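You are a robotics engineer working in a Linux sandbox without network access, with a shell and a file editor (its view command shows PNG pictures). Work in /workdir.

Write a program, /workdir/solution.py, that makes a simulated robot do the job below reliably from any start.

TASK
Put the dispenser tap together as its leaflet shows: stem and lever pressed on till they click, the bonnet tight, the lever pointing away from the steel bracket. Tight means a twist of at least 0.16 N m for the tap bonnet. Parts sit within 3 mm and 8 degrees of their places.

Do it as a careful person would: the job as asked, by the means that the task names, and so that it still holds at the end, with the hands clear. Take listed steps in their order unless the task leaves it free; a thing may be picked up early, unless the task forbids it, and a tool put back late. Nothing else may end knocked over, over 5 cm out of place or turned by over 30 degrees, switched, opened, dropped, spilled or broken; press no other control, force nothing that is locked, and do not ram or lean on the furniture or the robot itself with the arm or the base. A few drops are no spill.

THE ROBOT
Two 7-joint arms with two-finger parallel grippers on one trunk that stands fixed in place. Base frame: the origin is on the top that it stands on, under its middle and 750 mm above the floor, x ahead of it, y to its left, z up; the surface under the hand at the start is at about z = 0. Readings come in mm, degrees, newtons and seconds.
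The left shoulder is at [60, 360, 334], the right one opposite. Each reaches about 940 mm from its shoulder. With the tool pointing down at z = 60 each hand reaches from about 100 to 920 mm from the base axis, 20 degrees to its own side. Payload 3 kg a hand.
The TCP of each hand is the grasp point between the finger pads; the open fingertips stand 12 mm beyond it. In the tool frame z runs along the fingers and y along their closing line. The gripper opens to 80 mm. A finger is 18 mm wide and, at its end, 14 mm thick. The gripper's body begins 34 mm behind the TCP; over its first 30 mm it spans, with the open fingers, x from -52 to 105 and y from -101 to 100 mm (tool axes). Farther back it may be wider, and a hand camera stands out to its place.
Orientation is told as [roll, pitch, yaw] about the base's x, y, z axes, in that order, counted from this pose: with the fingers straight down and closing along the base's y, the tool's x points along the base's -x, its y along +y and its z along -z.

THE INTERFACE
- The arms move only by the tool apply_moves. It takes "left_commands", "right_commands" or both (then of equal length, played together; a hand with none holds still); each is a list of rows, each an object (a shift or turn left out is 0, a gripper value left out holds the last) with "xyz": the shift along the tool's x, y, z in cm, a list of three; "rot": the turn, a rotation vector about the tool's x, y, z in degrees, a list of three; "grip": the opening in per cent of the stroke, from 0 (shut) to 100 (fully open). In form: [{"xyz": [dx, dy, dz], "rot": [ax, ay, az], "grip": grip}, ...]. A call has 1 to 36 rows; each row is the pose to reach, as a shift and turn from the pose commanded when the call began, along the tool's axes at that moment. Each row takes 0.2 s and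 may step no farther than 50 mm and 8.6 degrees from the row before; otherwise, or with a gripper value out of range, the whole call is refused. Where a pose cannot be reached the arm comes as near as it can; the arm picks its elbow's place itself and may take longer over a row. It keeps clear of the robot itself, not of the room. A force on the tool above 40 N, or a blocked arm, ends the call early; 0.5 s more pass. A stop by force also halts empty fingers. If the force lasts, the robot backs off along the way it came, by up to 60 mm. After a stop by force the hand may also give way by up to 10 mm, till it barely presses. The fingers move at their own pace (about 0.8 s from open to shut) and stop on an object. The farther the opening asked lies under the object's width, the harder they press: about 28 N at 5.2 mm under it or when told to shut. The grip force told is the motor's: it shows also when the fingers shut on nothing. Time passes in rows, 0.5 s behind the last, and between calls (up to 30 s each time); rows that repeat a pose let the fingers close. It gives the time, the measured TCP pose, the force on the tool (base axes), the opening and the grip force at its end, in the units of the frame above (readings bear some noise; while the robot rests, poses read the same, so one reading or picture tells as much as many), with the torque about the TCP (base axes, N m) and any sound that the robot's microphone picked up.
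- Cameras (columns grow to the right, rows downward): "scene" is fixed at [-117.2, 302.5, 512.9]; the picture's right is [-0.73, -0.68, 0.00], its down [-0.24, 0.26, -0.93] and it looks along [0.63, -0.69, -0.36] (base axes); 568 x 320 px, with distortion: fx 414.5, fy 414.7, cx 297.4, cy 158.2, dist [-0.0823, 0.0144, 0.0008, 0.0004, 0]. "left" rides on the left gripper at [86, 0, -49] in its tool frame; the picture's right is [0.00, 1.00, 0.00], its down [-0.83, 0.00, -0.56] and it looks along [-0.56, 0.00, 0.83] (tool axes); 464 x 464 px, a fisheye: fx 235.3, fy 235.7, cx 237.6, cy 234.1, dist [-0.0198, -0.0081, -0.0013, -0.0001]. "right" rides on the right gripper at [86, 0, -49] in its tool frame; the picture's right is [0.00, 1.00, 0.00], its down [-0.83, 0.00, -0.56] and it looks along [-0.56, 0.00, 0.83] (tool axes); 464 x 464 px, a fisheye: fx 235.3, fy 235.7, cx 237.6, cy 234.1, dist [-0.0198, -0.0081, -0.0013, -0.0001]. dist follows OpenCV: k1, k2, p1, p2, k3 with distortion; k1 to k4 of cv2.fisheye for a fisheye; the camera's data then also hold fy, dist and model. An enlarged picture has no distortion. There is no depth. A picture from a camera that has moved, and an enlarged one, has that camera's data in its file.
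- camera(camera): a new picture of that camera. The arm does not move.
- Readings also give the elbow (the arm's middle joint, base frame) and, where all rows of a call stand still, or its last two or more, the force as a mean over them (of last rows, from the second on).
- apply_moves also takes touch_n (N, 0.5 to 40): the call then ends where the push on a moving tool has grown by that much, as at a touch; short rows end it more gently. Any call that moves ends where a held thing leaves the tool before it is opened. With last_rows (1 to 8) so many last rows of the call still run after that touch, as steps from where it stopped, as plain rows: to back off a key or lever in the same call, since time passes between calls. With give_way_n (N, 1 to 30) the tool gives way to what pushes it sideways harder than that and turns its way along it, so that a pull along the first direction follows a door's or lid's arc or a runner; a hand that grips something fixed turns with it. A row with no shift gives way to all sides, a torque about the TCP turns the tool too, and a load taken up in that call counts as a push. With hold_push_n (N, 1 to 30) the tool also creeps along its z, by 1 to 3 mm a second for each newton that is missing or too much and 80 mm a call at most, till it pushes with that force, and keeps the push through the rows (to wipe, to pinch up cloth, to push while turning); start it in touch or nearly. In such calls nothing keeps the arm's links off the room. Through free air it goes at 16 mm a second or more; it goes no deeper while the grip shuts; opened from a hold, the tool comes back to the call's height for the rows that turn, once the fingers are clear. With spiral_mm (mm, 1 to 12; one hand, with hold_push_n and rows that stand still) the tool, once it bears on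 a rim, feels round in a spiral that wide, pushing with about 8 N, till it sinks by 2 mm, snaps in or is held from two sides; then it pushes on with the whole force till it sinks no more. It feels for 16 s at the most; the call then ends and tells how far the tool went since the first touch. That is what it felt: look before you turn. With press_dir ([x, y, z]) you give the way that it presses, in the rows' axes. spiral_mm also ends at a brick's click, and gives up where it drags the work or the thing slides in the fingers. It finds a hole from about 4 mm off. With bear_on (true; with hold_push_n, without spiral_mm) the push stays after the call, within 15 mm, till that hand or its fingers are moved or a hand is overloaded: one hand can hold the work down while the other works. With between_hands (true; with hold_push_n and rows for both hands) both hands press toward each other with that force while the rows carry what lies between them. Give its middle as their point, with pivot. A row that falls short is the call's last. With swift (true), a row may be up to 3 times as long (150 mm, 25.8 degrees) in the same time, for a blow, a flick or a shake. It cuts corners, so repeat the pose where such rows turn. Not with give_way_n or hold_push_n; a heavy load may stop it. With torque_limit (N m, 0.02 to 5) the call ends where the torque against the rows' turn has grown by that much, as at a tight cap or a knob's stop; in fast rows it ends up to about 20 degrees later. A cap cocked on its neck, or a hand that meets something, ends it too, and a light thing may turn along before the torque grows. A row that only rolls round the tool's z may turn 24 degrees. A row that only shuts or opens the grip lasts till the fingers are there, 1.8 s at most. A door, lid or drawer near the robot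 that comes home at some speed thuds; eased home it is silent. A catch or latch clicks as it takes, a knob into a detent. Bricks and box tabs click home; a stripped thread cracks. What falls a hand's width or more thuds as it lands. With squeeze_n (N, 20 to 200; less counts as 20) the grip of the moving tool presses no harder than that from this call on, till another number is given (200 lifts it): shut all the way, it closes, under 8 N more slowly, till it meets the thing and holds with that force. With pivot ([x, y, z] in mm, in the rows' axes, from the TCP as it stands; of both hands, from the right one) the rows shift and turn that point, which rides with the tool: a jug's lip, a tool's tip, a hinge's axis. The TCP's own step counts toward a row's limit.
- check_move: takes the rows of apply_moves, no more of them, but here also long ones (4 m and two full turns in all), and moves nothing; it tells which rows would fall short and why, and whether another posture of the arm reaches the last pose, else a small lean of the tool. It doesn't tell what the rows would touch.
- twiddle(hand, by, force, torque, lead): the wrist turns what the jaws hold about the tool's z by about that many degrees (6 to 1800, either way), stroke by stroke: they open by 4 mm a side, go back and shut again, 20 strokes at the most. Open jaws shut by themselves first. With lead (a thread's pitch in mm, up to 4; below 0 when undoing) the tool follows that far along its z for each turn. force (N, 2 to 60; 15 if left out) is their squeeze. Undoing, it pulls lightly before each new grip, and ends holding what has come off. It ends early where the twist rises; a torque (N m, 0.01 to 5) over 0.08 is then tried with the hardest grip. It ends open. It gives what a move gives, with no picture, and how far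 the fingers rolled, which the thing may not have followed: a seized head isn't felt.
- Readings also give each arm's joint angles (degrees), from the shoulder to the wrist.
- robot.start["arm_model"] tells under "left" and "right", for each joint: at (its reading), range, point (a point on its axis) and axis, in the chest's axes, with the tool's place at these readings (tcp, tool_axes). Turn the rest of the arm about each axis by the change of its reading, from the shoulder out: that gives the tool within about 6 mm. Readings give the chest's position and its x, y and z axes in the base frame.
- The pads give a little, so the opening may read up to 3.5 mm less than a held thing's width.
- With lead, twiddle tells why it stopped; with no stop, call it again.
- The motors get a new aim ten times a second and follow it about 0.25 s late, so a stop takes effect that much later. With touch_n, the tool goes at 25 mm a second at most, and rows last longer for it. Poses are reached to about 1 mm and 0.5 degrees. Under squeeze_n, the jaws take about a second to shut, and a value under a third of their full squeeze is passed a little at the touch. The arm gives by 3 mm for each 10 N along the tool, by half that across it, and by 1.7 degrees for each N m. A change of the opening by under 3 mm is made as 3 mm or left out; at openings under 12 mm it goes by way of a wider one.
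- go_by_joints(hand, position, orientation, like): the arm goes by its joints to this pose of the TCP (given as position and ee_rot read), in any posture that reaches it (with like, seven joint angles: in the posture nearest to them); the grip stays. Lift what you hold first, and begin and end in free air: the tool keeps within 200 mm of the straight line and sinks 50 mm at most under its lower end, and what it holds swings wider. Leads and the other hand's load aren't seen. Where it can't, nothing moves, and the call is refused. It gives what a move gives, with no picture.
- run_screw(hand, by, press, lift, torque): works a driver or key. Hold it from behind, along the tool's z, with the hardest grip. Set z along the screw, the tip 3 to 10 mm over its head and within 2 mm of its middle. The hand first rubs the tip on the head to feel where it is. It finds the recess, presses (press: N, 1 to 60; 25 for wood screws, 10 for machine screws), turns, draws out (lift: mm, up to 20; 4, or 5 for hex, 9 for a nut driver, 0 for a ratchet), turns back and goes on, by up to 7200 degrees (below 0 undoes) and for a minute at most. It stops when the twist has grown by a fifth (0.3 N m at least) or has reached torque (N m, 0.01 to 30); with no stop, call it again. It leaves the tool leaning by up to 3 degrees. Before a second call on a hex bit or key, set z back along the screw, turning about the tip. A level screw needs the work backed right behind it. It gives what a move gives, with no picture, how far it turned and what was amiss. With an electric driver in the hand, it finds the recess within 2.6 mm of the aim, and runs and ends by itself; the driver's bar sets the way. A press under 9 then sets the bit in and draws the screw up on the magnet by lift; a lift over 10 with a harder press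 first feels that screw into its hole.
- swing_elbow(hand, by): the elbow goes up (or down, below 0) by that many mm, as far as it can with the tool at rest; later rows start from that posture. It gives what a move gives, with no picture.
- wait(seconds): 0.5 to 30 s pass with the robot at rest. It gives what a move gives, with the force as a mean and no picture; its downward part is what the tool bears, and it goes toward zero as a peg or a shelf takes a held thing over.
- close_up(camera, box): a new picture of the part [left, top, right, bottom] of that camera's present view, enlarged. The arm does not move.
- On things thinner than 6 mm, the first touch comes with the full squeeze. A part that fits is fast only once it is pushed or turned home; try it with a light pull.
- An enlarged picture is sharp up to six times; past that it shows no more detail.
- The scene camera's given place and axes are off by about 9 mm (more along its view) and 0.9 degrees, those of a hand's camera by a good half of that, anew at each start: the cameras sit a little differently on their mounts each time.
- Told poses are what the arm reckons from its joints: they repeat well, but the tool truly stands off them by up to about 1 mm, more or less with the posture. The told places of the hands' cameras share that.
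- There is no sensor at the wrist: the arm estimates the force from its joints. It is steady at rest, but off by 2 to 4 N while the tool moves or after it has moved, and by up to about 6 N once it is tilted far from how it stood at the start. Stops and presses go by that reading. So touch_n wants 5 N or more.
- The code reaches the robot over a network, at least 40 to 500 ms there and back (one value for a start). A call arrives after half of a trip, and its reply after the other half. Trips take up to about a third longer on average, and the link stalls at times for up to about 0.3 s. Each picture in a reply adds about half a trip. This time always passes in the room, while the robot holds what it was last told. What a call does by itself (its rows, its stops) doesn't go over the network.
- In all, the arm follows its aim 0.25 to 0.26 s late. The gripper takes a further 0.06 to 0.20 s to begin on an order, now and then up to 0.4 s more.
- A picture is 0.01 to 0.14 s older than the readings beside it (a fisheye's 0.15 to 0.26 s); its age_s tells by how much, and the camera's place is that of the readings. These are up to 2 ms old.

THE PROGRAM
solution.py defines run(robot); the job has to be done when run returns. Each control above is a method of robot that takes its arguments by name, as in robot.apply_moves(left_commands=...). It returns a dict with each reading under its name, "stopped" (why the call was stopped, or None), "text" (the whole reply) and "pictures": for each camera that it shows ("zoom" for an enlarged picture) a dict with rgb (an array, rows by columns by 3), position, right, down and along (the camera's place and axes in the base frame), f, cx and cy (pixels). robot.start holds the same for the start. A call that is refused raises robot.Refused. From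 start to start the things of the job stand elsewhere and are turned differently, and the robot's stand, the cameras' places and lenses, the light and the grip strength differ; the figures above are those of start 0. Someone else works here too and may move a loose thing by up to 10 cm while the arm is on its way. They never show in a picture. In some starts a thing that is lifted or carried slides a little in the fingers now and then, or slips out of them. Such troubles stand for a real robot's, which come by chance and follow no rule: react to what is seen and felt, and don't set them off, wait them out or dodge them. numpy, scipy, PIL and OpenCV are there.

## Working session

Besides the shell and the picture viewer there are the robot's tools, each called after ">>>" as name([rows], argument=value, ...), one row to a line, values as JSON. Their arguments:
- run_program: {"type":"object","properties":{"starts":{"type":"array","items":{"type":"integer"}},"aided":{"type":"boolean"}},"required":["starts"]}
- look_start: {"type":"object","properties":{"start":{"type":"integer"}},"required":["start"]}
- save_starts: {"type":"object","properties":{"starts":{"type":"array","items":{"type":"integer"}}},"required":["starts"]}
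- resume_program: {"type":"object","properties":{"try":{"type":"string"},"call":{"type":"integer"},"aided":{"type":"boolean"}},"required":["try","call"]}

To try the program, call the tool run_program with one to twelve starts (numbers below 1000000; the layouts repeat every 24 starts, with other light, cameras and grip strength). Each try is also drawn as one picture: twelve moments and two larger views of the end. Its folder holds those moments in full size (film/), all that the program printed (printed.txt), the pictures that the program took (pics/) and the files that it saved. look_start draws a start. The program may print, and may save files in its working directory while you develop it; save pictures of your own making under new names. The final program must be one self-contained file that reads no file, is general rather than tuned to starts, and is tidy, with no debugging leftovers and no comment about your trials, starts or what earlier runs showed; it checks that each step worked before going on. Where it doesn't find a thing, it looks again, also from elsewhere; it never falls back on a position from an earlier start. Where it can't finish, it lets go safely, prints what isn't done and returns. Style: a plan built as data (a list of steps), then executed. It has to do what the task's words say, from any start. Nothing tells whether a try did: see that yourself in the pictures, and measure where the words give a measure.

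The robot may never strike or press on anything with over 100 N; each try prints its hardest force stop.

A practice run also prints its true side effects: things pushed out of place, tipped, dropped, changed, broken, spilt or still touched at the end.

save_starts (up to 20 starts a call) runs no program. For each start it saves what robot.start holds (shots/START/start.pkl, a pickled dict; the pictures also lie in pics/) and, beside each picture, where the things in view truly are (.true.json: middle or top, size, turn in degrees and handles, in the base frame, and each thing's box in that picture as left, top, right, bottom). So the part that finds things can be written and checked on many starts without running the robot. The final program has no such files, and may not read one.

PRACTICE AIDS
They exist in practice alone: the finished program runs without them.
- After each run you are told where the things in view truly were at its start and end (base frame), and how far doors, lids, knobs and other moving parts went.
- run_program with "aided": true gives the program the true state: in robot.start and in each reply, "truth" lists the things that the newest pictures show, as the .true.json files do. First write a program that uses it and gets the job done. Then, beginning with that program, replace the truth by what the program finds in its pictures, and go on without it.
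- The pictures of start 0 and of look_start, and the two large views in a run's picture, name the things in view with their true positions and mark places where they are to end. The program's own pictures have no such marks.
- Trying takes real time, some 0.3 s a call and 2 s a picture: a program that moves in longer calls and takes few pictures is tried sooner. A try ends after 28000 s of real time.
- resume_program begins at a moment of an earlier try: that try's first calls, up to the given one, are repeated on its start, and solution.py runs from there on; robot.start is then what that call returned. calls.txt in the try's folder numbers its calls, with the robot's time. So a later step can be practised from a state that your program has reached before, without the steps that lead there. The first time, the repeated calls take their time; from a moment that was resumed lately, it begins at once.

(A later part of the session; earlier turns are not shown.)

```bash
cd /workdir && cat src/b_models.py src/c_vision.py
```

```text
# ---------------------------------------------------------------- the things of the job

def ring(radius, height, outward=1):
    """A hole's rim, drawn as a thin disc that stands just proud of the face around it."""
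    return lathe((radius, height - 0.1 * outward), (radius, height + 0.05 * outward))


def paddle():
    a = np.radians(np.arange(0, 91, 15))
    outline = np.vstack([np.c_[34 + 5.9 * np.cos(a), s * (5 + 5.9 * np.sin(a))] for s in (1, -1)] + [(6, 7), (6, -7)])
    return np.array([(x, y, z) for x, y in outline for z in (13, 17.05)])


def along_x(points, height):
    return points[:, ::-1] + Z * height


RIM = 70.6
# The tap's frame: origin on the table under the bore, x toward the bracket's upright.
TAP = Shape(lathe((8, 37.3), (14, 43), (14, RIM)), ring(11.9, RIM), lathe((5.4, 17.6), (6.4, 37.4), sides=24),
            box((42.1, 44.9), (-29.8, 29.8), (0, 66)), box((-24.8, 44.9), (-29.8, 29.8), (0, 2.4)),
            box((-11.7, 11.7), (-51.7, 51.7), (0, 2.39)), along_x(lathe((8, 5), (8, 42.1), sides=24), 50),
            along_x(lathe((13.9, 37), (13.9, 42.1)), 50), spacing=1.5)
TAP_BULK = (lathe((8, 17), (14, 43), (14, RIM), sides=16), box((42, 45), (-30, 30), (0, 66)),
            box((-25, 45), (-30, 30), (0, 2.5)), box((-12, 12), (-52, 52), (0, 2.5)),
            lathe((6, 0), (6, 7), sides=8) + 42 * Y, lathe((6, 0), (6, 7), sides=8) - 42 * Y,
            box((0, 42), (-8, 8), (42, 58)), box((37, 64), (-14, 14), (36, 64)))
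BOARD_TOP = 14.0
BOARD = Shape(box((-82.5, 82.5), (-60, 60), (0, BOARD_TOP)), ring(10.3, BOARD_TOP) + (-54.9, 29.9, 0),
              ring(3.7, BOARD_TOP) + (0.3, 29.9, 0), spacing=2.5)
PEGS = [lathe((4, BOARD_TOP), (4, 26), sides=12) + (x, y, 0) for x, y in ((51.4, -40), (32.5, -13.2), (50.8, 31.3))]
# The leaflet's frame: origin in the middle of its front foot, x toward its back.
LEAFLET = Shape(np.vstack([box([0], (-210, 210), [0]), box([96], (-210, 210), [265]), box([192], (-210, 210), [0])]), spacing=6)
LEAFLET_BULK = np.vstack([box((0, 192), (-210, 210), [0]), box((94, 98), (-210, 210), [265])])


class Grip:
    """A way to hold a part: the tool's pose in the part's frame, the width held and a cost."""

    def __init__(self, point, closing, pitch, depth, width, cost):
        fingers = turn(pitch * closing) @ (-Z if abs(closing[2]) < 0.5 else X)
        self.tool = pose(point - depth * fingers, np.c_[np.cross(closing, fingers), closing, fingers])
        self.point, self.width, self.cost = np.array(point, float), width, cost


class Part:
    """A loose part. Its frame's z is its axis, pointing up when it sits in the tap.

    seat: the height of its origin in the tap. fall: how far above that it may be let go.
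    rests: which way is up, in its own frame, as it lies on a table; handiest first.
    """

    def __init__(self, name, solids, marks, seat, fall, rests, grips, round_=True, squeeze=None):
        self.name, self.seat, self.fall, self.grips = name, seat, fall, grips
        self.rests, self.round, self.squeeze = [unit(up) for up in rests], round_, squeeze
        self.shape = Shape(*solids, *marks, spacing=0.8)
        self.bulk = [cloud if len(cloud) % 40 else cloud[::2] for cloud in solids]
        self.middle = (self.shape.points.min(0) + self.shape.points.max(0)) / 2
        self.radius = np.linalg.norm(self.shape.points - self.middle, axis=1).max()

    def resting(self, up, yaw, place):
        """Its pose with that side up and its middle over the place."""
        axes = turn(yaw * Z) @ swing(up, Z)
        x, y, _ = place - axes @ self.middle
        return pose((x, y, place[2] - (self.shape.points @ axes[2]).min()), axes)


def leaning(degrees):
    return turn(-degrees * Y) @ Z


PITCHES = range(-165, 181, 15)


def round_grips(height, depth, width):
    return [Grip(height * Z, Y, pitch, depth, width, abs(pitch) / 10) for pitch in PITCHES]


CUP = Part("seal cup", [lathe((5.8, 0), (9.9, 5.8), (9.9, 20))], [ring(4.8, 20)], seat=46, fall=19,
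           rests=[Z, X, -Z], grips=round_grips(15, 7, 19.8), squeeze=3.5)
STEM = Part("stem", [lathe((2.3, 0), (3.4, 1.2), (3.4, 9.3), sides=24), lathe((7.4, 8.85), (7.4, 10.85)),
                     lathe((3.4, 10.4), (3.4, 38.2), (2.8, 38.9), sides=24)], [], seat=57.2, fall=0,
            rests=[leaning(98.2)],
            grips=[Grip(27 * Z, Y, pitch, 8, 6.8, abs(pitch - 75) / 10) for pitch in (-105, -90, -75, 70, 75, 82, 90, 98, 115, 130)]
            + [Grip(19.5 * Z, Z, 0, 7, 38.9, 6)])
SPRING = Part("spring", [lathe((7, 0), (7, 12))], [ring(5.7, 12), ring(5.7, 0, -1)], seat=68, fall=9,
              rests=[Z, X], grips=round_grips(7.5, 7, 14))
BONNET = Part("bonnet", [lathe((18, 0), (18, 13.1), (11.5, 20.8))], [ring(3.9, 20.8), ring(14.3, 0, -1)], seat=68, fall=3,
              rests=[Z, X, -Z], grips=round_grips(8, 5, 36))
LEVER = Part("lever", [lathe((8.95, 0), (8.95, 17.1), (8, 18.1)), paddle()], [ring(4, 0, -1)], seat=86, fall=0,
             rests=[leaning(22), Y, -Y, -Z], round_=False,
             grips=[Grip(10 * Z, side * Y, pitch, 6, 17.9, abs(pitch) / 10) for side in (1, -1) for pitch in PITCHES]
             + [Grip((15.5, 0, 13), side * X, pitch, 4, 49, 9) for side in (1, -1) for pitch in PITCHES])
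PARTS = (CUP, STEM, SPRING, BONNET, LEVER)


# ---------------------------------------------------------------- fitting shapes to pictures

# The hand camera's nominal pose in the tool's frame: x right, y down, z along the view.
MOUNT = pose((86, 0, -49), Rotation.from_matrix([[0, -0.82645, -0.563], [1, 0, 0], [0, -0.563, 0.82645]]).as_matrix())


class View:
    """A picture of the hand's camera, with the pose of the tool and the opening of its fingers."""

    def __init__(self, picture, tool, opening, mount):
        self.picture, self.rgb, self.tool, self.opening = picture, picture["rgb"], tool, opening
        self.f, self.centre = picture["f"], np.array([picture["cx"], picture["cy"]])
        self.fisheye = picture["dist"] if picture.get("model") == "fisheye" else None
        self.blockers = [(hand_shape(opening), tool)]
        self.set_mount(mount)
        smooth = cv2.GaussianBlur(self.rgb.astype(np.float32), (0, 0), 1.2)
        self.slopes = [cv2.Sobel(smooth, cv2.CV_32F, *d) / 8 for d in ((1, 0), (0, 1))]
        lit = smooth.max(2) > 3
        self.grain = max(float(np.percentile(np.linalg.norm(self.slopes[0], axis=2)[lit], 40)), 0.15)

    def set_mount(self, mount):
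        self.camera = self.tool @ mount
        self.eye = self.camera[:3, 3]

    def project(self, points):
        v = (np.asarray(points, float) - self.eye) @ self.camera[:3, :3]
        if self.fisheye is None:
            return self.centre + self.f * v[..., :2] / np.maximum(v[..., 2:], 1e-3)
        t = np.arctan2(np.linalg.norm(v[..., :2], axis=-1, keepdims=True), v[..., 2:])
        t = t * (1 + sum(k * t ** (2 * i + 2) for i, k in enumerate(self.fisheye)))
        return self.centre + self.f * t * unit(v[..., :2])

    def frames(self, points, border=4):
        pixels = self.project(points)
        return ((pixels > border) & (pixels < np.array(self.rgb.shape[1::-1]) - 1 - border)).all(-1)

    def shows(self, points):
        shown = self.frames(points)
        for shape, frame in self.blockers:
            back = inverse(frame)
            shown[shown] = ~shape.hides(carry(back, self.eye), carry(back, points[shown]))
        return shown

    def scale(self, point):
        """Pixels to the millimetre at that point."""
        return self.f / np.linalg.norm(point - self.eye)

    def trace(self, points, along):
        """Pixels and unit normals of edges that pass through the points."""
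        pixels = self.project(points)
        step = (self.project(points + 0.1 * along) - pixels) * 10
        return pixels, unit(step) @ np.array([[0.0, 1], [-1, 0]]), np.linalg.norm(step, axis=-1)

    def edge_strength(self, pixels, normals, offsets):
        """How strongly an edge shows across each normal at each offset, in units of the grain."""
        tangents = normals @ np.array([[0.0, 1], [-1, 0]])
        line = pixels[:, None] + offsets[:, None] * normals[:, None]
        gx, gy = (sum(sample(slope, line + k * tangents[:, None]) for k in (-2.5, 0, 2.5)) / 3
                  for slope in self.slopes)
        across, lengthwise = (np.linalg.norm(gx * d[:, :1, None] + gy * d[:, 1:, None], axis=-1)
                              for d in (normals, tangents))
        return np.maximum(across - lengthwise, 0) / self.grain

    def nearest_edges(self, pixels, normals, reach):
        """The offset of the likeliest edge along each normal, and how clear it is (0 to 1)."""
        offsets = np.arange(-np.ceil(reach) - 1, np.ceil(reach) + 1.5)
        strength = self.edge_strength(pixels, normals, offsets)
        before, here, after = strength[:, :-2], strength[:, 1:-1], strength[:, 2:]
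        clear = clearness(here) * (here >= np.maximum(before, after))
        rank = clear * here ** 0.25 * np.exp(-0.5 * (offsets[1:-1] / reach) ** 2)
        best = np.arange(len(pixels)), rank.argmax(1)
        bend = np.maximum(2 * here[best] - before[best] - after[best], 1e-6)
        between = np.clip((after[best] - before[best]) / (2 * bend), -0.5, 0.5)
        return offsets[1:-1][best[1]] + between, clear[best]


def sample(image, pixels):
    pixels = np.ascontiguousarray(pixels, np.float32)
    return cv2.remap(image, pixels, None, cv2.INTER_LINEAR, borderMode=cv2.BORDER_REPLICATE)


def clearness(strength):
    return np.clip((strength - 0.8) / 2.2, 0, 1)


def adjust(sightings, frames, stiffness, reaches, anchors):
    """Moves poses till the edges of models lie on those in pictures; gives them and the share that fits.

    A sighting is a view, a model and a function that gives the model's pose from the poses sought.
    stiffness holds the poses to their anchors. reaches are the distances searched in turn.
    """
    def stepped(step):
        return [nudged(frame, part) for frame, part in zip(frames, step.reshape(-1, 6))]

    support, count = 0.0, 6 * len(frames)
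    for reach in reaches:
        trials = [stepped(0.01 * e) for e in np.eye(count)]
        slopes, gaps, weights, widths, total, fitting = [], [], [], [], 1e-9, 0.0
        for view, model, place in sightings:
            frame = place(*frames)
            own, along, length = model.seen(view, frame)
            if len(own) < 4:
                continue
            points = carry(frame, own)
            scale = view.scale(points.mean(0))
            pixels, normals, stretch = view.trace(points, along @ frame[:3, :3].T)
            offset, clear = view.nearest_edges(pixels, normals, max(reach * scale, 2))
            pull = ((view.project(points + 0.1 * np.eye(3)[:, None]) - pixels) * normals).sum(2).T * 10 / scale
            length = length * stretch / scale
            slopes.append(np.stack([((carry(place(*t), own) - points) * pull).sum(1) * 100 for t in trials], 1))
            gaps.append(offset / scale)
            weights.append(length * clear * min(scale, 8) ** 2 / 25)
            widths.append(np.full(len(points), max(0.4 * reach, 0.8 / scale)))
            total += length.sum()
            fitting += (length * clear * (abs(offset) < max(1.2, 0.3 * scale))).sum()
        support = fitting / total
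        if not slopes:
            break
        slopes, gaps, weights, widths = map(np.concatenate, (slopes, gaps, weights, widths))
        drift = np.concatenate([difference(anchor, frame) for anchor, frame in zip(anchors, frames)])
        step, damping = np.zeros(count), np.diag(np.resize([0.1] * 3 + [0.005] * 3, count))
        for _ in range(4):
            trust = 4 * weights / (1 + ((gaps - slopes @ step) / widths) ** 2)
            step = np.linalg.solve((slopes.T * trust) @ slopes + stiffness + damping,
                                   slopes.T @ (trust * gaps) - stiffness @ drift)
        frames = stepped(step)
    return frames, support


def fit(model, views, frame, stiffness, reaches, anchor=None):
    """Fits one model's pose to the views; gives the pose and the share of its edges that fits."""
    sightings = [(view, model, lambda f: f) for view in views]
    frames, support = adjust(sightings, [frame], stiffness, reaches, [frame if anchor is None else anchor])
    return frames[0], support


def springs(*spreads):
    """Stiffness that lets a pose stray by about so many mm (three) and degrees (three)."""
    return np.diag(1 / np.square(spreads))


def edge_cells(view, size):
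    """For eight directions, whether an edge shows in or next to each cell of that many pixels."""
    gx, gy = view.slopes
    directions = np.arange(8) * np.pi / 8
    slopes = [np.linalg.norm(gx * np.cos(a) + gy * np.sin(a), axis=2) for a in directions]
    width = int(size) | 1
    cells = []
    for k in range(8):
        found = clearness((slopes[k] - 1.5 * slopes[(k + 4) % 8]) / view.grain)
        found = cv2.dilate(cv2.blur(found, (3, 3)), np.ones((width, width), np.uint8))
        found = cv2.resize(found, None, fx=1 / size, fy=1 / size, interpolation=cv2.INTER_AREA)
        cells.append(np.pad(0.5 * found + 0.5 * cv2.dilate(found, np.ones((3, 3), np.uint8)), 1))
    return np.array(cells)


def search(model, views, frames, shifts, step, keep):
    """Tries each pose at each shift against the views' edges; gives the few best poses."""
    centre = np.mean([f[:3, 3] for f in frames], axis=0) + shifts.mean(0)
    sizes = [max(step * v.scale(centre), 1.0) for v in views]
    maps = [edge_cells(v, s) for v, s in zip(views, sizes)]
    best = []
    for frame in frames:
        frame, score = shifted(frame, shifts.mean(0)), np.zeros(len(shifts))
        for view, size, cells in zip(views, sizes, maps):
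            points, along, length = model.seen(view, frame)
            if len(points) < 4:
                continue
            pixels, normals, stretch = view.trace(carry(frame, points), along @ frame[:3, :3].T)
            length = np.cumsum(length * stretch) / view.scale(centre)
            some = np.searchsorted(length, (np.arange(90) + 0.5) * length[-1] / 90)
            direction = np.round(np.arctan2(normals[some, 1], normals[some, 0]) * 8 / np.pi).astype(int) % 8
            moved = view.project(frame[:3, 3] + shifts - shifts.mean(0)) - view.project(frame[:3, 3])
            at = np.clip(((pixels[some] + moved[:, None] + 0.5) / size + 1).astype(int), 0, cells.shape[1] - 1)
            score += (cells[direction, at[..., 1], at[..., 0]].mean(1) - 0.45) * length[-1]
        best.append((score.max(), shifted(frame, shifts[score.argmax()] - shifts.mean(0))))
    return [frame for _, frame in sorted(best, key=lambda b: -b[0])[:keep]]


def grid(span, step, heights=(0,)):
    side = np.arange(-span, span + step / 2, step)
    return box(side, side, heights)
```

```bash
cd /workdir && cat src/d_kinematics.py src/e_collision.py src/g_arm.py src/h_eye.py
```

```text
# ---------------------------------------------------------------- the right arm's kinematics

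SHOULDER = np.array([60.0, -360, 334])
LINKS = np.array([SHOULDER, (0, 0, 0), (0, 0, 316), (82.5, 0, 0), (-82.5, 0, 384), (0, 0, 0), (-88, 0, 207)])
JOINT_AXES = (2, 1, 2, 1, 2, 1, 2)
JOINT_RANGE = np.array([(-164, 164), (-99, 99), (-164, 164), (6, 174), (-164, 164), (-33, 179), (-209, 119)])


def about(axis, radians):
    """A stack of turns about one coordinate axis."""
    i, j = (axis + 1) % 3, (axis + 2) % 3
    out = np.zeros(np.shape(radians) + (3, 3))
    out[..., axis, axis] = 1
    out[..., i, i] = out[..., j, j] = np.cos(radians)
    out[..., j, i] = np.sin(radians)
    out[..., i, j] = -out[..., j, i]
    return out


def link_frames(joints):
    """The poses of the seven links for each posture; the last one is the tool's."""
    joints = np.radians(joints)
    frames = np.zeros(joints.shape + (4, 4))
    frames[..., 3, 3] = 1
    place, axes = np.zeros(3), np.eye(3)
    for i, (link, axis) in enumerate(zip(LINKS, JOINT_AXES)):
        place = place + axes @ link
        axes = axes @ about(axis, joints[..., i])
        frames[..., i, :3, :3], frames[..., i, :3, 3] = axes, place
    return frames


def tool_at(joints):
    return link_frames(joints)[..., 6, :, :]


def joint_room(joints):
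    """Degrees left to the nearest joint limit."""
    return np.minimum(joints - JOINT_RANGE[:, 0], JOINT_RANGE[:, 1] - joints).min(-1)


def postures(tool, step=4):
    """Postures that put the tool at that pose, sampled along the last joint."""
    q7 = np.radians(np.arange(*JOINT_RANGE[6], step)).repeat(2)
    branch = np.resize([1, -1], len(q7))
    wrist_axes = tool[:3, :3] @ about(2, -q7)
    reach = SHOULDER - tool[:3, 3] + wrist_axes @ LINKS[6]
    upper, lower = LINKS[2] + LINKS[3], LINKS[4]
    a, b, far = np.linalg.norm(upper), np.linalg.norm(lower), np.linalg.norm(reach, axis=1)
    with np.errstate(invalid="ignore"):
        q4 = np.radians(angle(upper, lower)) + np.arccos((far ** 2 - a * a - b * b) / (2 * a * b))
        back = -about(1, -q4) @ upper - lower
        x, y, z = np.einsum("nji,nj->in", wrist_axes, reach)
        q6 = branch * np.arccos(back[:, 2] / np.hypot(x, z)) - np.arctan2(x, z)
    q5 = np.arctan2(0, back[:, 0]) - np.arctan2(y, np.cos(q6) * x + np.sin(q6) * z)
    m = wrist_axes @ (about(1, q4) @ about(2, q5) @ about(1, q6)).transpose(0, 2, 1)
    q1, q3 = np.arctan2(m[:, 1, 2], m[:, 0, 2]), np.arctan2(m[:, 2, 1], -m[:, 2, 0])
    q2 = np.arctan2(np.hypot(m[:, 0, 2], m[:, 1, 2]), m[:, 2, 2])
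    found = np.degrees(np.r_[np.c_[q1, q2, q3, q4, q5, q6, q7], np.c_[q1 + np.pi, -q2, q3 + np.pi, q4, q5, q6, q7]])
    middle = JOINT_RANGE.mean(1)
    found = wrap(found - middle) + middle
    return found[joint_room(found) > 0]


def between(start, goal, step, turn_step):
    """Poses along the straight way from one pose to another, the goal included."""
    way = difference(start, goal)
    count = int(max(np.linalg.norm(way[:3]) / step, np.linalg.norm(way[3:]) / turn_step)) + 1
    return [nudged(start, way * (i + 1) / count) for i in range(count)]


def follow(joints, tools):
    """The postures that the arm takes, with the least joint motion, along a row of tool poses."""
    path = []
    for tool in tools:
        for _ in range(3):
            frames = link_frames(joints)
            axes = frames[np.arange(7), :3, JOINT_AXES]
            slopes = np.c_[np.cross(axes, frames[6, :3, 3] - frames[:, :3, 3]) / 300, axes].T
            gap = np.r_[(tool[:3, 3] - frames[6, :3, 3]) / 300,
                        np.radians(turn_of(tool[:3, :3] @ frames[6, :3, :3].T))]
            joints = joints + np.degrees(slopes.T @ np.linalg.solve(slopes @ slopes.T + 1e-4 * np.eye(6), gap))
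        path.append(joints)


# ---------------------------------------------------------------- keeping clear

def skin(spacing, *clouds):
    """Points spread over the faces of convex solids."""
    points = []
    for cloud in clouds:
        for a, b, c in cloud[ConvexHull(cloud).simplices]:
            count = int(3 * max(np.linalg.norm(e) for e in (b - a, c - b, a - c)) / spacing) + 1
            u, v = np.array([(i, j) for i in range(count + 1) for j in range(count + 1 - i)]).T / count
            points.append(a + np.outer(u, b - a) + np.outer(v, c - a))
    corners = np.vstack(clouds)
    points = np.vstack(points)
    return np.vstack([corners, points[np.unique((points / spacing).round(), axis=0, return_index=True)[1]]])


def prism(outline, ys):
    """A solid from an outline in x and z, drawn out along y."""
    return np.array([(x, y, z) for x, z in outline for y in ys], float)


FINGER = (prism([(s * x, z) for s in (-1, 1) for x, z in ((8.8, -6), (8.8, 9.5), (6.5, 12))], (0, 15)),
          np.vstack([box((-9, 9), (8, 15), [4]), box((-10.5, 10.5), (12, 27), (-24, -34))]))
PALM = (box((-20, 20), (-103, 103), (-34, -100)), box((-31, 31), (-50, 50), (-75, -113)),
        box((-52, -20), (-18, 18), (-46, -84)),
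        prism([(70, -50), (103, -49), (116, -72), (100, -90), (70, -80)], (-18, 18)),
        prism([(20, -85), (30, -105), (100, -90), (70, -65)], (-10, 10)),
        lathe((46, -110), (46, -165), sides=12), box((-30, 30), (-92, 80), (-113, -160)))
FINGER_SKIN, PALM_SKIN = skin(3.5, *FINGER), skin(12, *PALM)
PALM_MARGIN, LINK_MARGIN = 5, 15

# Balls that cover the arm's links: link, centre in the link's frame, radius.
BALLS = np.array([(2, 0, 0, -170, 62), (2, 0, 0, -90, 62), (3, 0, -52, 0, 62), (3, 0, 52, 0, 62),
                  (4, 0, 0, -320, 62), (4, 0, 0, -245, 60), (4, 0, 55, -180, 45), (4, 0, 80, -120, 38),
                  (4, 0, 85, -60, 40), (4, 0, 78, 0, 54), (5, 0, 0, 0, 56), (5, -44, 0, 0, 54),
                  (5, -88, 0, -55, 48), (5, -88, 0, 0, 50), (5, -88, 0, 45, 48)], float)
# Rods that the hand and wrist must miss: link, two ends in the link's frame, radius, balls they may touch.
RODS = [(0, (0, 0, -334), (0, 0, -60), 75, 5), (1, (0, -70, 0), (0, 70, 0), 60, 6), (1, (0, 0, 0), (0, 0, 250), 62, 7),
        (4, (0, 0, -330), (0, 0, -230), 58, len(BALLS)), (4, (0, 50, -200), (0, 88, -40), 32, len(BALLS))]


class Solid:
    """An obstacle, to be missed by the margin."""

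    def __init__(self, clouds, frame=np.eye(4), margin=0.0):
        self.shape, self.margin = Shape(*[carry(frame, c) for c in clouds]), margin
        self.low, self.high = self.shape.points.min(0), self.shape.points.max(0)


def hand_points(opening):
    """Points on the hand in the tool's frame, and the room that each needs."""
    finger = FINGER_SKIN + Y * opening / 2
    room = np.r_[np.zeros(2 * len(finger)), np.full(len(PALM_SKIN), PALM_MARGIN)]
    return np.vstack([finger, finger * (1, -1, 1), PALM_SKIN]), room


def hand_shape(opening):
    """What of the hand can come between its camera and a thing."""
    return Shape(PALM[0], *[(cloud + Y * opening / 2) * (1, side, 1) for cloud in FINGER for side in (1, -1)])


def gap(solids, points, room=0.0, enough=25.0):
    """How much more than their room the points keep from the solids, up to enough."""
    room = np.broadcast_to(room, points.shape[:-1]).ravel()
    points, least = points.reshape(-1, 3), enough
    low, high = points - room[:, None], points + room[:, None]
    lowest, highest = low.min(0), high.max(0)
    for solid in solids:
        under, over = solid.low - least - solid.margin, solid.high + least + solid.margin
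        if (highest > under).all() and (lowest < over).all():
            near = ((high > under) & (low < over)).all(1)
            if near.any():
                least = min(least, (solid.shape.distance(points[near]) - room[near]).min() - solid.margin)
    return least


def carry_each(frames, points):
    return points @ frames[:, :3, :3].transpose(0, 2, 1) + frames[:, None, :3, 3]


def hand_gap(solids, tools, opening):
    points, room = hand_points(opening)
    return gap(solids, carry_each(np.array(tools), points), room)


def links_gap(solids, path):
    """The room that the arm's links keep from the solids and from each other along a row of postures."""
    frames = link_frames(path)
    holders = frames[:, BALLS[:, 0].astype(int)]
    balls = (holders[..., :3, :3] @ BALLS[:, 1:4, None])[..., 0] + holders[..., :3, 3]
    least = gap(solids, balls, BALLS[:, 4] + LINK_MARGIN)
    points = np.concatenate([balls, carry_each(frames[:, 6], np.vstack(PALM))], axis=1)
    radii = np.r_[BALLS[:, 4], np.zeros(points.shape[1] - len(BALLS))] + LINK_MARGIN
    for link, start, end, radius, first in RODS:
        a, b = carry_each(frames[:, link], np.array([start, end], float)).transpose(1, 0, 2)[:, :, None]
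        t = np.clip(((points[:, first:] - a) * (b - a)).sum(-1) / ((b - a) ** 2).sum(-1), 0, 1)
        apart = np.linalg.norm(points[:, first:] - a - t[..., None] * (b - a), axis=-1)
        least = min(least, (apart - radii[first:]).min() - radius)
    return least


# ---------------------------------------------------------------- moving the arm

DOWN = np.diag([-1.0, 1, -1])


def tool_axes(roll, pitch, yaw):
    return Rotation.from_euler("xyz", [roll, pitch, yaw], degrees=True).as_matrix() @ DOWN


class Arm:
    """The right arm: its latest readings and its moves."""

    def __init__(self, robot):
        self.robot = robot
        self.note(robot.start)

    def note(self, reply):
        self.tool = pose(reply["right_position"], tool_axes(*reply["right_ee_rot"]))
        self.joints = np.array(reply["right_joint angles"])
        self.force = np.array(reply["right_wrist_force"])
        self.torque = np.array(reply["right_torque"])
        self.opening = reply["right_opening"]
        self.stopped, self.text = reply["stopped"], reply["text"]

    def rows(self, tools, opening=None):
        steps = [inverse(self.tool) @ tool for tool in tools]
        grip = {} if opening is None else {"grip": float(np.clip(opening / 0.8, 0, 100))}
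        return [{"xyz": (s[:3, 3] / 10).tolist(), "rot": turn_of(s[:3, :3]).tolist(), **grip} for s in steps]

    def play(self, tools, opening=None, **options):
        self.note(self.robot.apply_moves(right_commands=self.rows(tools, opening), **options))

    def move(self, goal, step=12.0, **options):
        """Goes straight to the pose, step mm to a row."""
        step = max(step, np.linalg.norm(goal[:3, 3] - self.tool[:3, 3]) / 32)
        self.play(between(self.tool, goal, step, 5) + [goal] * 2, **options)

    def open(self, opening, **options):
        self.play([self.tool] * 2, opening, **options)

    def take_posture(self, joints):
        tool = tool_at(joints)
        orientation = Rotation.from_matrix(tool[:3, :3] @ DOWN).as_euler("xyz", degrees=True)
        self.note(self.robot.go_by_joints(hand="right", position=tool[:3, 3].tolist(),
                                          orientation=orientation.tolist(), like=joints.tolist()))


# ---------------------------------------------------------------- the hand's camera

class Pads:
    """The edges of the finger pads that the camera sees, as a model in the tool's frame."""

    LINES = np.array([((6.73, 2.04, 11.05), (7.2, 8.54, 10.84)), ((-8.82, 1.01, -5.55), (-8.71, 7.01, -5.75)),
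                      ((8.89, 9.48, -5), (8.77, 9.49, 8)), ((7.51, 8.05, -6.11), (-7.5, 8.08, -6.11)),
                      ((-8.71, 0.06, -5.5), (-8.6, 0, -1.01))])

    def seen(self, view, frame):
        runs = (self.LINES[:, 1] - self.LINES[:, 0]).repeat(10, axis=0)
        points = np.linspace(self.LINES[:, 0], self.LINES[:, 1], 10, axis=1).reshape(-1, 3) + Y * view.opening / 2
        points, runs = (np.vstack([a, a * (1, -1, 1)]) for a in (points, runs))
        shown = view.frames(carry(frame, points))
        return points[shown], unit(runs[shown]), np.linalg.norm(runs[shown], axis=1) / 9


def aimed(place, target, yaw):
    """The tool's pose that has the camera at the place, looking at the target, its picture's foot toward yaw."""
    along = unit(np.subtract(target, place))
    right = unit(np.cross(heading(yaw), along))
    return pose(place, np.c_[right, np.cross(along, right), along]) @ inverse(MOUNT)


class Eye:
    """Takes pictures with the right hand's camera and keeps the estimate of how it is mounted."""

    def __init__(self, robot, arm):
        self.robot, self.arm, self.mount = robot, arm, MOUNT
        self.lens = View(robot.start["pictures"]["right"], np.eye(4), 80, np.eye(4))

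    def view(self, picture):
        axes = np.c_[picture["right"], picture["down"], picture["along"]] @ MOUNT[:3, :3].T
        tool = pose(self.arm.tool[:3, 3], Rotation.from_matrix(axes).as_matrix())
        return View(picture, tool, self.arm.opening, self.mount)

    def wide(self):
        return self.view(self.robot.camera(camera="right")["pictures"]["right"])

    def patch(self, middle, half):
        """An enlarged picture of a square of sight lines, given by their slopes to the camera's axis."""
        corners = box(middle[0] + half * np.array([-1, 1]), middle[1] + half * np.array([-1, 1]), [1])
        u, v = self.lens.project(corners).T.reshape(2, 2, 2)
        last = len(self.lens.rgb) - 1
        left, top = np.clip([u[0].max(), v[:, 0].max()], 0, last - 24)
        right, bottom = np.clip([u[1].min(), v[:, 1].min()], [left + 24, top + 24], last)
        reply = self.robot.close_up(camera="right", box=[int(round(a)) for a in (left, top, right, bottom)])
        return self.view(reply["pictures"]["zoom"])

    def close(self, points, border):
        """An enlarged picture of the points, with a border of so many mm."""
        points = carry(inverse(self.arm.tool @ self.mount), points)
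        depth = np.maximum(points[:, 2:], 20)
        slopes = np.clip(points[:, :2] / depth, -1.3, 1.3)
        low, high = (slopes - border / depth).min(0), (slopes + border / depth).max(0)
        return self.patch((low + high) / 2, max((high - low).max() / 2, 0.17))

    def place_by_pads(self, views):
        """Finds where the camera sits from pictures of the fingers; gives the share of their edges that fits."""
        local = [View(view.picture, np.eye(4), view.opening, MOUNT) for view in views]
        sight = unit(-MOUNT[:3, 3])
        sideways = grid(9, 0.9) @ np.array([Y, np.cross(sight, Y), sight])
        found = search(Pads(), local, [pose(sight * d) for d in range(-21, 22, 2)], sideways, 0.9, 4)
        frame, support = max((fit(Pads(), local, f, springs(20, 20, 20, 0.01, 0.01, 0.01), [2, 1.2, 0.8, 0.5, 0.4])
                              for f in found), key=lambda result: result[1])
        self.mount = inverse(frame) @ MOUNT
        return support
```

```bash
cd /workdir && cat src/i_survey.py dev.py t1.py exlib.py ex4.py ex5.py
```

```text
# ---------------------------------------------------------------- surveying the table

# Where the camera stands, what it looks at, and how it is turned.
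STATIONS = (((290, -240, 400), (330, -340, 0), 25), ((270, -350, 400), (330, -440, 0), -20),
            ((450, -380, 400), (340, -400, 0), 0))
TILES, TILE_HALF = list(itertools.product((-0.62, 0, 0.62), (-0.35, 0.27))), 0.36
# Maps of the table have one cell to the millimetre, rows along x and columns along y.
MAP_CORNER, MAP_SIZE = np.array([60, -820]), (600, 860)


def map_points(height, step=1):
    x, y = np.meshgrid(*[c + np.arange(0, n, step) for c, n in zip(MAP_CORNER, MAP_SIZE)], indexing="ij")
    return np.dstack([x, y, np.full(x.shape, height)]).astype(float)


def enlarged(coarse):
    """A map of every fifth cell, drawn out to all cells."""
    cells = (map_points(0)[..., 1::-1] - MAP_CORNER[::-1]) / 5
    return sample(coarse.astype(np.float32), cells)


def cell_of(points):
    return np.round(np.asarray(points)[..., :2] - MAP_CORNER).astype(int)


class Station:
    """The pictures from one standpoint, and the map of the table that they give.

    colours are logarithms, zero for the table's middle tone.
    """

    def __init__(self, wide, tiles):
        self.wide, self.tiles = wide, tiles
        points = map_points(0, 5)
        pixels = wide.project(points)
        coarse = sample(wide.rgb, pixels) + 1.0
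        total, weight = sample(wide.rgb, enlarged(pixels)).astype(np.float32) / 10, np.full(MAP_SIZE, 0.1, np.float32)
        for tile in tiles:
            pixels, inside = tile.project(points), tile.frames(points)
            if inside.sum() > 100:
                gain = np.median(coarse[inside] / (sample(tile.rgb, pixels)[inside] + 1.0), axis=0)
                pixels = enlarged(np.clip(pixels, -500, 1000))
                share = np.clip(np.minimum(pixels, len(tile.rgb) - 1 - pixels).min(2), 0, 40)
                total += sample(tile.rgb, pixels) * (share[..., None] * gain).astype(np.float32)
                weight += share
        shown = wide.shows(points.reshape(-1, 3)).reshape(points.shape[:2]) & (coarse.max(2) > 8)
        self.shown = enlarged(ndimage.binary_erosion(shown, iterations=3, border_value=1)) > 0.99
        self.colours = cv2.GaussianBlur(np.log(total / weight[..., None] + 8), (0, 0), 1)
        self.colours -= np.median(self.colours[self.shown & (weight > 1)], axis=0)

    def shadow(self, points, height=0.0):
        """Where the points show on the map of the level at that height."""
        eye = self.wide.eye
        return eye + (points - eye) * (eye[2] - height) / np.maximum(eye[2] - points[:, 2:], 30)

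    def cover(self, clouds, frame, border):
        """The cells of the map that convex solids hide."""
        mask = np.zeros(MAP_SIZE, np.uint8)
        for cloud in clouds:
            cells = cell_of(self.shadow(carry(frame, cloud)))[:, ::-1]
            cv2.fillConvexPoly(mask, cv2.convexHull(cells.astype(np.int32)), 1)
        return cv2.dilate(mask, cv2.getStructuringElement(cv2.MORPH_ELLIPSE, (2 * border + 1,) * 2)) > 0

    def tiles_of(self, points):
        return [tile for tile in self.tiles if tile.frames(points).any()]

    def best_tile(self, point):
        return min(self.tiles, key=lambda tile: abs(tile.project(point) - len(tile.rgb) / 2).max())


def blend(stations, maps, masks=None):
    """The mean of one map from each station, over those that see a cell."""
    masks = np.array([s.shown for s in stations] if masks is None else masks)
    return (np.array(maps) * masks).sum(0) / np.maximum(masks.sum(0), 1)


def best_line(evidence, slopes, length):
    """The best stretch of that length nearly along the map's rows: mean evidence, middle cell, slope."""
    rows, columns = evidence.shape
    best = []
    for slope in slopes:
        shear = np.array([[1, 0, 0], [slope, 1, -slope * columns / 2]])
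        sheared = cv2.warpAffine(evidence.astype(np.float32), shear, (columns, rows),
                                 flags=cv2.INTER_LINEAR | cv2.WARP_INVERSE_MAP)
        means = cv2.blur(sheared, (length, 1), borderType=cv2.BORDER_CONSTANT)
        row, column = np.unravel_index(means.argmax(), means.shape)
        best.append((means.max(), np.array([row + slope * (column - columns / 2), column]), slope))
    return max(best, key=lambda line: line[0])


def find_wall(stations):
    """The pose of the wall on the right: origin on its foot, y into the room."""
    def dark_line(station):
        grey = cv2.GaussianBlur(station.colours.mean(2), (0, 0), sigmaX=1, sigmaY=4)
        return np.clip((np.roll(grey, 6, 1) + np.roll(grey, -6, 1) - 2 * grey) / 0.12, 0, 1)

    evidence = blend(stations, [dark_line(s) for s in stations])[:, :int(SHOULDER[1] - 100 - MAP_CORNER[1])]
    strength, cell, slope = best_line(evidence.T, np.arange(-0.2, 0.2, 0.005), 400)
    if strength < 0.35:
        raise Failed("the wall's foot is not to be seen")
    return pose([*(cell[::-1] + MAP_CORNER), 0], turn(Z * np.degrees(np.arctan(slope))))


def find_leaflet(stations):
    """The pose of the leaflet that stands behind the work."""
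    def brightening(station):
        grey = cv2.GaussianBlur(station.colours[..., 0], (0, 0), sigmaX=4, sigmaY=1)
        return np.clip((np.roll(grey, -2, 0) - np.maximum(np.roll(grey, 2, 0), np.roll(grey, 5, 0))) / 0.12, 0, 1)

    evidence = blend(stations, [brightening(s) for s in stations])
    evidence[:300] = 0
    strength, cell, slope = best_line(evidence, np.arange(-0.5, 0.5, 0.008), 420)
    if strength < 0.25:
        raise Failed("the leaflet's foot is not to be seen")
    frame = pose([*(cell + MAP_CORNER), 0], turn(-Z * np.degrees(np.arctan(slope))))
    views = [s.wide for s in stations]
    frame, = search(LEAFLET, views, [frame], np.outer(np.arange(-40, 41, 2), frame[:3, 1]), 2.5, 1)
    return fit(LEAFLET, views, frame, springs(2, 10, 0.1, 0.1, 0.1, 0.5), [6, 4, 3])[0]


def find_wood(stations):
    """The pose of the parts board, or None, and the outlines of other wooden things."""
    warmth = blend(stations, [s.colours[..., :2].mean(2) - s.colours[..., 2] > 0.25 for s in stations])
    wood = cv2.morphologyEx((warmth > 0.5).astype(np.uint8), cv2.MORPH_OPEN, np.ones((9, 9), np.uint8))
    board, others = (None, 0.5), []
    for outline in cv2.findContours(wood, cv2.RETR_EXTERNAL, cv2.CHAIN_APPROX_SIMPLE)[0]:
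        if cv2.contourArea(outline) < 2500:
            continue
        corners = cv2.boxPoints(cv2.minAreaRect(outline))[:, ::-1] + MAP_CORNER
        corners = stations[0].shadow(np.c_[corners, np.zeros(4)], 0)
        long = max(corners[1] - corners[0], corners[2] - corners[1], key=np.linalg.norm)
        views = [tile for s in stations for tile in s.tiles_of(np.vstack([corners, corners.mean(0)]))]
        guesses = [pose(corners.mean(0), turn(Z * (yaw_of(long) + by + side))) for by in (-6, 0, 6) for side in (0, 180)]
        found = (None, 0)
        if np.linalg.norm(long) < 205:
            guesses = search(BOARD, views, guesses, grid(24, 3), 3, 2)
            found = max((fit(BOARD, views, g, springs(9, 9, 2, 0.5, 0.5, 5), [6, 4, 2, 1.5, 1]) for g in guesses), key=last)
        if found[1] > board[1]:
            board = found
        elif found[1] < 0.5:
            others.append(corners)
    return board[0], others


def last(result):
    return result[-1]
import sys,glob,pickle,json
for _f in sorted(glob.glob('/workdir/src/[a-z]_*.py')): exec(compile(open(_f).read(),_f,'exec'))
from PIL import Image
from geo import sheet, truth
np.set_printoptions(suppress=True,linewidth=170,precision=2)
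def camT(p): return pose(p['position'],Rotation.from_matrix(np.stack([p['right'],p['down'],p['along']],1)).as_matrix())
def draw(view,edges,frame,col=(0,255,0),im=None,s=1):
    if im is None:
        im=view.rgb.astype(np.float32); im=(255*np.clip(im/np.percentile(im,99.5),0,1)**0.7).astype(np.uint8)
        im=cv2.resize(im,None,fx=s,fy=s,interpolation=cv2.INTER_CUBIC)
    P=edges.seen(view,frame)[0]
    for u in view.project(carry(frame,P)):
        u=(u+0.5)*s-0.5
        cv2.circle(im,(int(round(u[0]*16)),int(round(u[1]*16))),10,col,-1,cv2.LINE_AA,4)
    return im
NOM=pose([86,0,-49],Rotation.from_matrix([[0,-0.82645,-0.563],[1,0,0],[0,-0.563,0.82645]]).as_matrix())
def loadrun(r):
    o=pickle.load(open(r+'/out.pkl','rb')); x=np.load(r+'/calib.npy')
    dl=np.mean([p['position']-p['tcp'][0]-p['tcp'][1]@[86,0,-49] for p in o],0)
    V={}
    for p in o:
        v=View(p,shifted(camT(p),-dl)@pose(x[3:6],turn(x[:3]))); v.pic=p
        V[p['tag']+('F' if 'model' in p else '')]=v
    return V
def loadsurvey(r,mount=None):
    o,tr=pickle.load(open(r+'/out.pkl','rb')); V={}
    for p in o: V.setdefault(p['tag'],[]).append(View(p,p['tool'],p['op'],MOUNT if mount is None else mount))
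    return V
_LF=[(637,-391,-89),(607,-359,-80),(568,-400,-83),(624,-409,-86),(599,-202,-88),(607,-305,-90),(617,-472,-98),(608,-225,-100),(645,-400,-89),(635,-456,-92),(581,-241,-82),(623,-368,-85),(636,-307,-91),(596,-290,-94),(610,-320,-90),(629,-257,-88),(616,-295,-87),(621,-243,-89),(601,-229,-88),(567,-390,-91),(604,-220,-100),(594,-285,-84),(577,-336,-86),(542,-268,-86)]
TN={'seal cup':'seal cup','stem':'valve stem','spring':'tap spring','bonnet':'tap bonnet','lever':'blue tap lever'}
def tr(i):
    i%=24; T=truth(i); o={k:np.array(T[v]['centre']) for k,v in TN.items()}
    b={6:(387,-628,-82),11:(248,-503,-65)}.get(i) or (*T['tap parts board']['centre'][:2],T['tap parts board']['yaw'])
    m=T['mill parts board']['centre']; o['tap']=np.array([m[0]-9.4,m[1]-300,0]); o['wall']=m[1]-635; o['board']=np.array(b); o['leaflet']=np.array(_LF[i])
    return o
SUR=sorted(glob.glob('/workdir/runs/01[23]_start*'),key=lambda r:int(r.split('start')[1]))
def stations(i,mount=None):
    V=loadsurvey(SUR[i],pickle.load(open('/workdir/v/mounts.pkl','rb'))[i] if mount is None else mount)
    return [Station(V[f'wide{k}'][0],V[f'tile{k}']) for k in range(3)],V
from dev import *
import time
ims=[]
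for i in range(24):
    S,V=stations(i); t=time.time(); T=tr(i)
    try: w=find_wall(S); a=(round(w[1,3]-T['wall'],1),round(yaw_of(w[:3,0]),1))
    except Failed as e: a=str(e)
    try:
        l=find_leaflet(S); b=(carry(l,(96,0,0))[:2]-T['leaflet'][:2],round(yaw_of(l[:3,0])-T['leaflet'][2]-90,1))
        if i%6==0: ims.append(draw(S[1].wide,LEAFLET,l))
    except Failed as e: b=str(e)
    B,O=find_wood(S)
    print(i,a,*b,B is not None and (B[:2,3]-T['board'][:2]).round(1).tolist()+[round(wrap(yaw_of(B[:3,0])-T['board'][2]),1)],[(o[:,:2].min(0)-T['tap'][:2]).round().tolist() for o in O],round(time.time()-t,1))
sheet(ims,'v/m1.png',4,scale=0.8)

import pickle
np.set_printoptions(suppress=True,linewidth=170,precision=1)
LOG=open('log.txt','w')
def log(*a): print(*a,file=LOG); LOG.flush()
def st(a,tag='',full=False):
    log(tag,'p',a.tool[:3,3],'q',a.joints.round(0),'F',a.force,'T',a.torque.round(3).tolist(),'op',a.opening,'stop',a.stopped)
    if full: log('   ',[l for l in a.text.split('\n') if not l.startswith(('left','right_','chest','clock','truth'))])
def tru(robot,name):
    r=robot.camera(camera='right')
    for t in r.get('truth',[]):
        if t['name']==name: return t
def pick_posture(tool,near=None,flip=None):
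    Q=postures(tool); Q=Q[abs(Q[:,0])<110]
    F=link_frames(Q); el=F[:,3,:3,3]
    ok=(el[:,1]>-430)&(el[:,1]<-130)&(el[:,2]>400)
    if flip is not None: ok&=(abs(Q[:,4])>120)==flip
    c=-np.minimum(joint_room(Q),20)+(0 if near is None else 0.03*abs(Q-near).sum(1))+1000*~ok
    return Q[c.argmin()] if c.min()<900 else None
def zoom_at(robot,a,P,half,name):
    pic=robot.camera(camera='right')['pictures']['right']
    cam=pose(pic['position'],np.stack([pic['right'],pic['down'],pic['along']],1))
    u=np.clip(View(pic,cam).project(np.array(P,float)),half+1,463-half)
    z=robot.close_up(camera='right',box=[int(u[0]-half),int(u[1]-half),int(u[0]+half),int(u[1]+half)])['pictures']['zoom']
    z['tool']=a.tool; z['op']=a.opening
    cv2.imwrite(name+'.png',z['rgb'][...,::-1]); pickle.dump(z,open(name+'.pkl','wb'))
    return z
def park(robot):
    robot.go_by_joints(hand='left',position=[500,250,400],orientation=[0,0,0])
def run(robot):
    a=Arm(robot); park(robot)
    tap=np.array([338.6,-315,0])
    def go(T,flip=None):
        q=pick_posture(T,a.joints,flip); log('want',q.round(0)); a.take_posture(q); st(a,'joints'); log('   err',a.tool[:3,3]-T[:3,3],a.text[:60].replace('\n',' '))
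    def rows(T,tag,**k):
        pred=follow(a.joints,between(a.tool,T,12,5))[-1]; a.move(T,**k); st(a,tag,True); log('   pred',pred.round(0),'err',a.tool[:3,3]-T[:3,3])
    V=tool_axes(0,0,0)
    go(pose(tap+[40,0,250],V))
    c=np.array(tru(robot,'seal cup')['centre']); log(c)
    a.open(40)
    go(pose([c[0],c[1],130],V),True)
    rows(pose([c[0],c[1],60],V),'down')
    zoom_at(robot,a,c,50,'a0')
    rows(pose([c[0],c[1],24],V),'down')
    a.open(0); st(a,'grip',True)
    rows(pose([c[0],c[1],130],V),'up')
    zoom_at(robot,a,a.tool[:3,3]-[0,0,10],60,'a1'); log(tru(robot,'seal cup'))
    rows(pose(tap+[0,0,130],V),'over')
    rows(pose(tap+[0,0,100],V),'over')
    zoom_at(robot,a,tap+[0,0,75],60,'a2')
    rows(pose(tap+[0,0,84.5],V),'in',step=3,touch_n=6)
    zoom_at(robot,a,tap+[0,0,75],60,'a3')
    a.open(30); st(a,'open',True)
    rows(pose(tap+[0,0,130],V),'up')
    zoom_at(robot,a,tap+[0,0,70],45,'a4'); log(tru(robot,'seal cup'))
    rows(pose(tap+[50,0,150],V),'look')
    zoom_at(robot,a,tap+[0,0,70],40,'a5'); log(tru(robot,'seal cup'))
STATIONS = [((290, -240, 400), (330, -340, 0), 25), ((270, -350, 400), (330, -440, 0), -20), ((450, -380, 400), (340, -400, 0), 0)]
def run(robot):
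    a=Arm(robot); e=Eye(robot,a); out=[]
    def keep(v,tag): out.append(dict(tag=tag,rgb=v.rgb,f=v.f,cx=v.centre[0],cy=v.centre[1],model='fisheye' if v.fisheye is not None else None,dist=v.fisheye,tool=v.tool,op=v.opening))
    up=(400-robot.start['left_position'][2])/10
    robot.apply_moves(left_commands=[{'xyz':[0,0,-up*(i+1)/4]} for i in range(4)]); park(robot)
    pads=lambda: e.close(carry(a.tool,box((-9,9),(-a.opening/2-10,a.opening/2+10),(-6,12))),6)
    for op in (80,30):
        a.open(op); keep(pads(),'pads')
    for k,s in enumerate(STATIONS):
        T=aimed(*s)
        Q=postures(T); Q=Q[(abs(Q[:,0])<90)&(abs(Q[:,2])<90)]; q=Q[abs(link_frames(Q)[:,3,1,3]+340).argmin()]
        a.take_posture(q); st(a)
        keep(pads(),f'pads{k}')
        if k==0: a.open(80)
        keep(e.wide(),f'wide{k}')
        for m in itertools.product((-.62,0,.62),(-.35,.27)): keep(e.patch(m,.36),f'tile{k}')
    pickle.dump((out,None),open('out.pkl','wb'))
```

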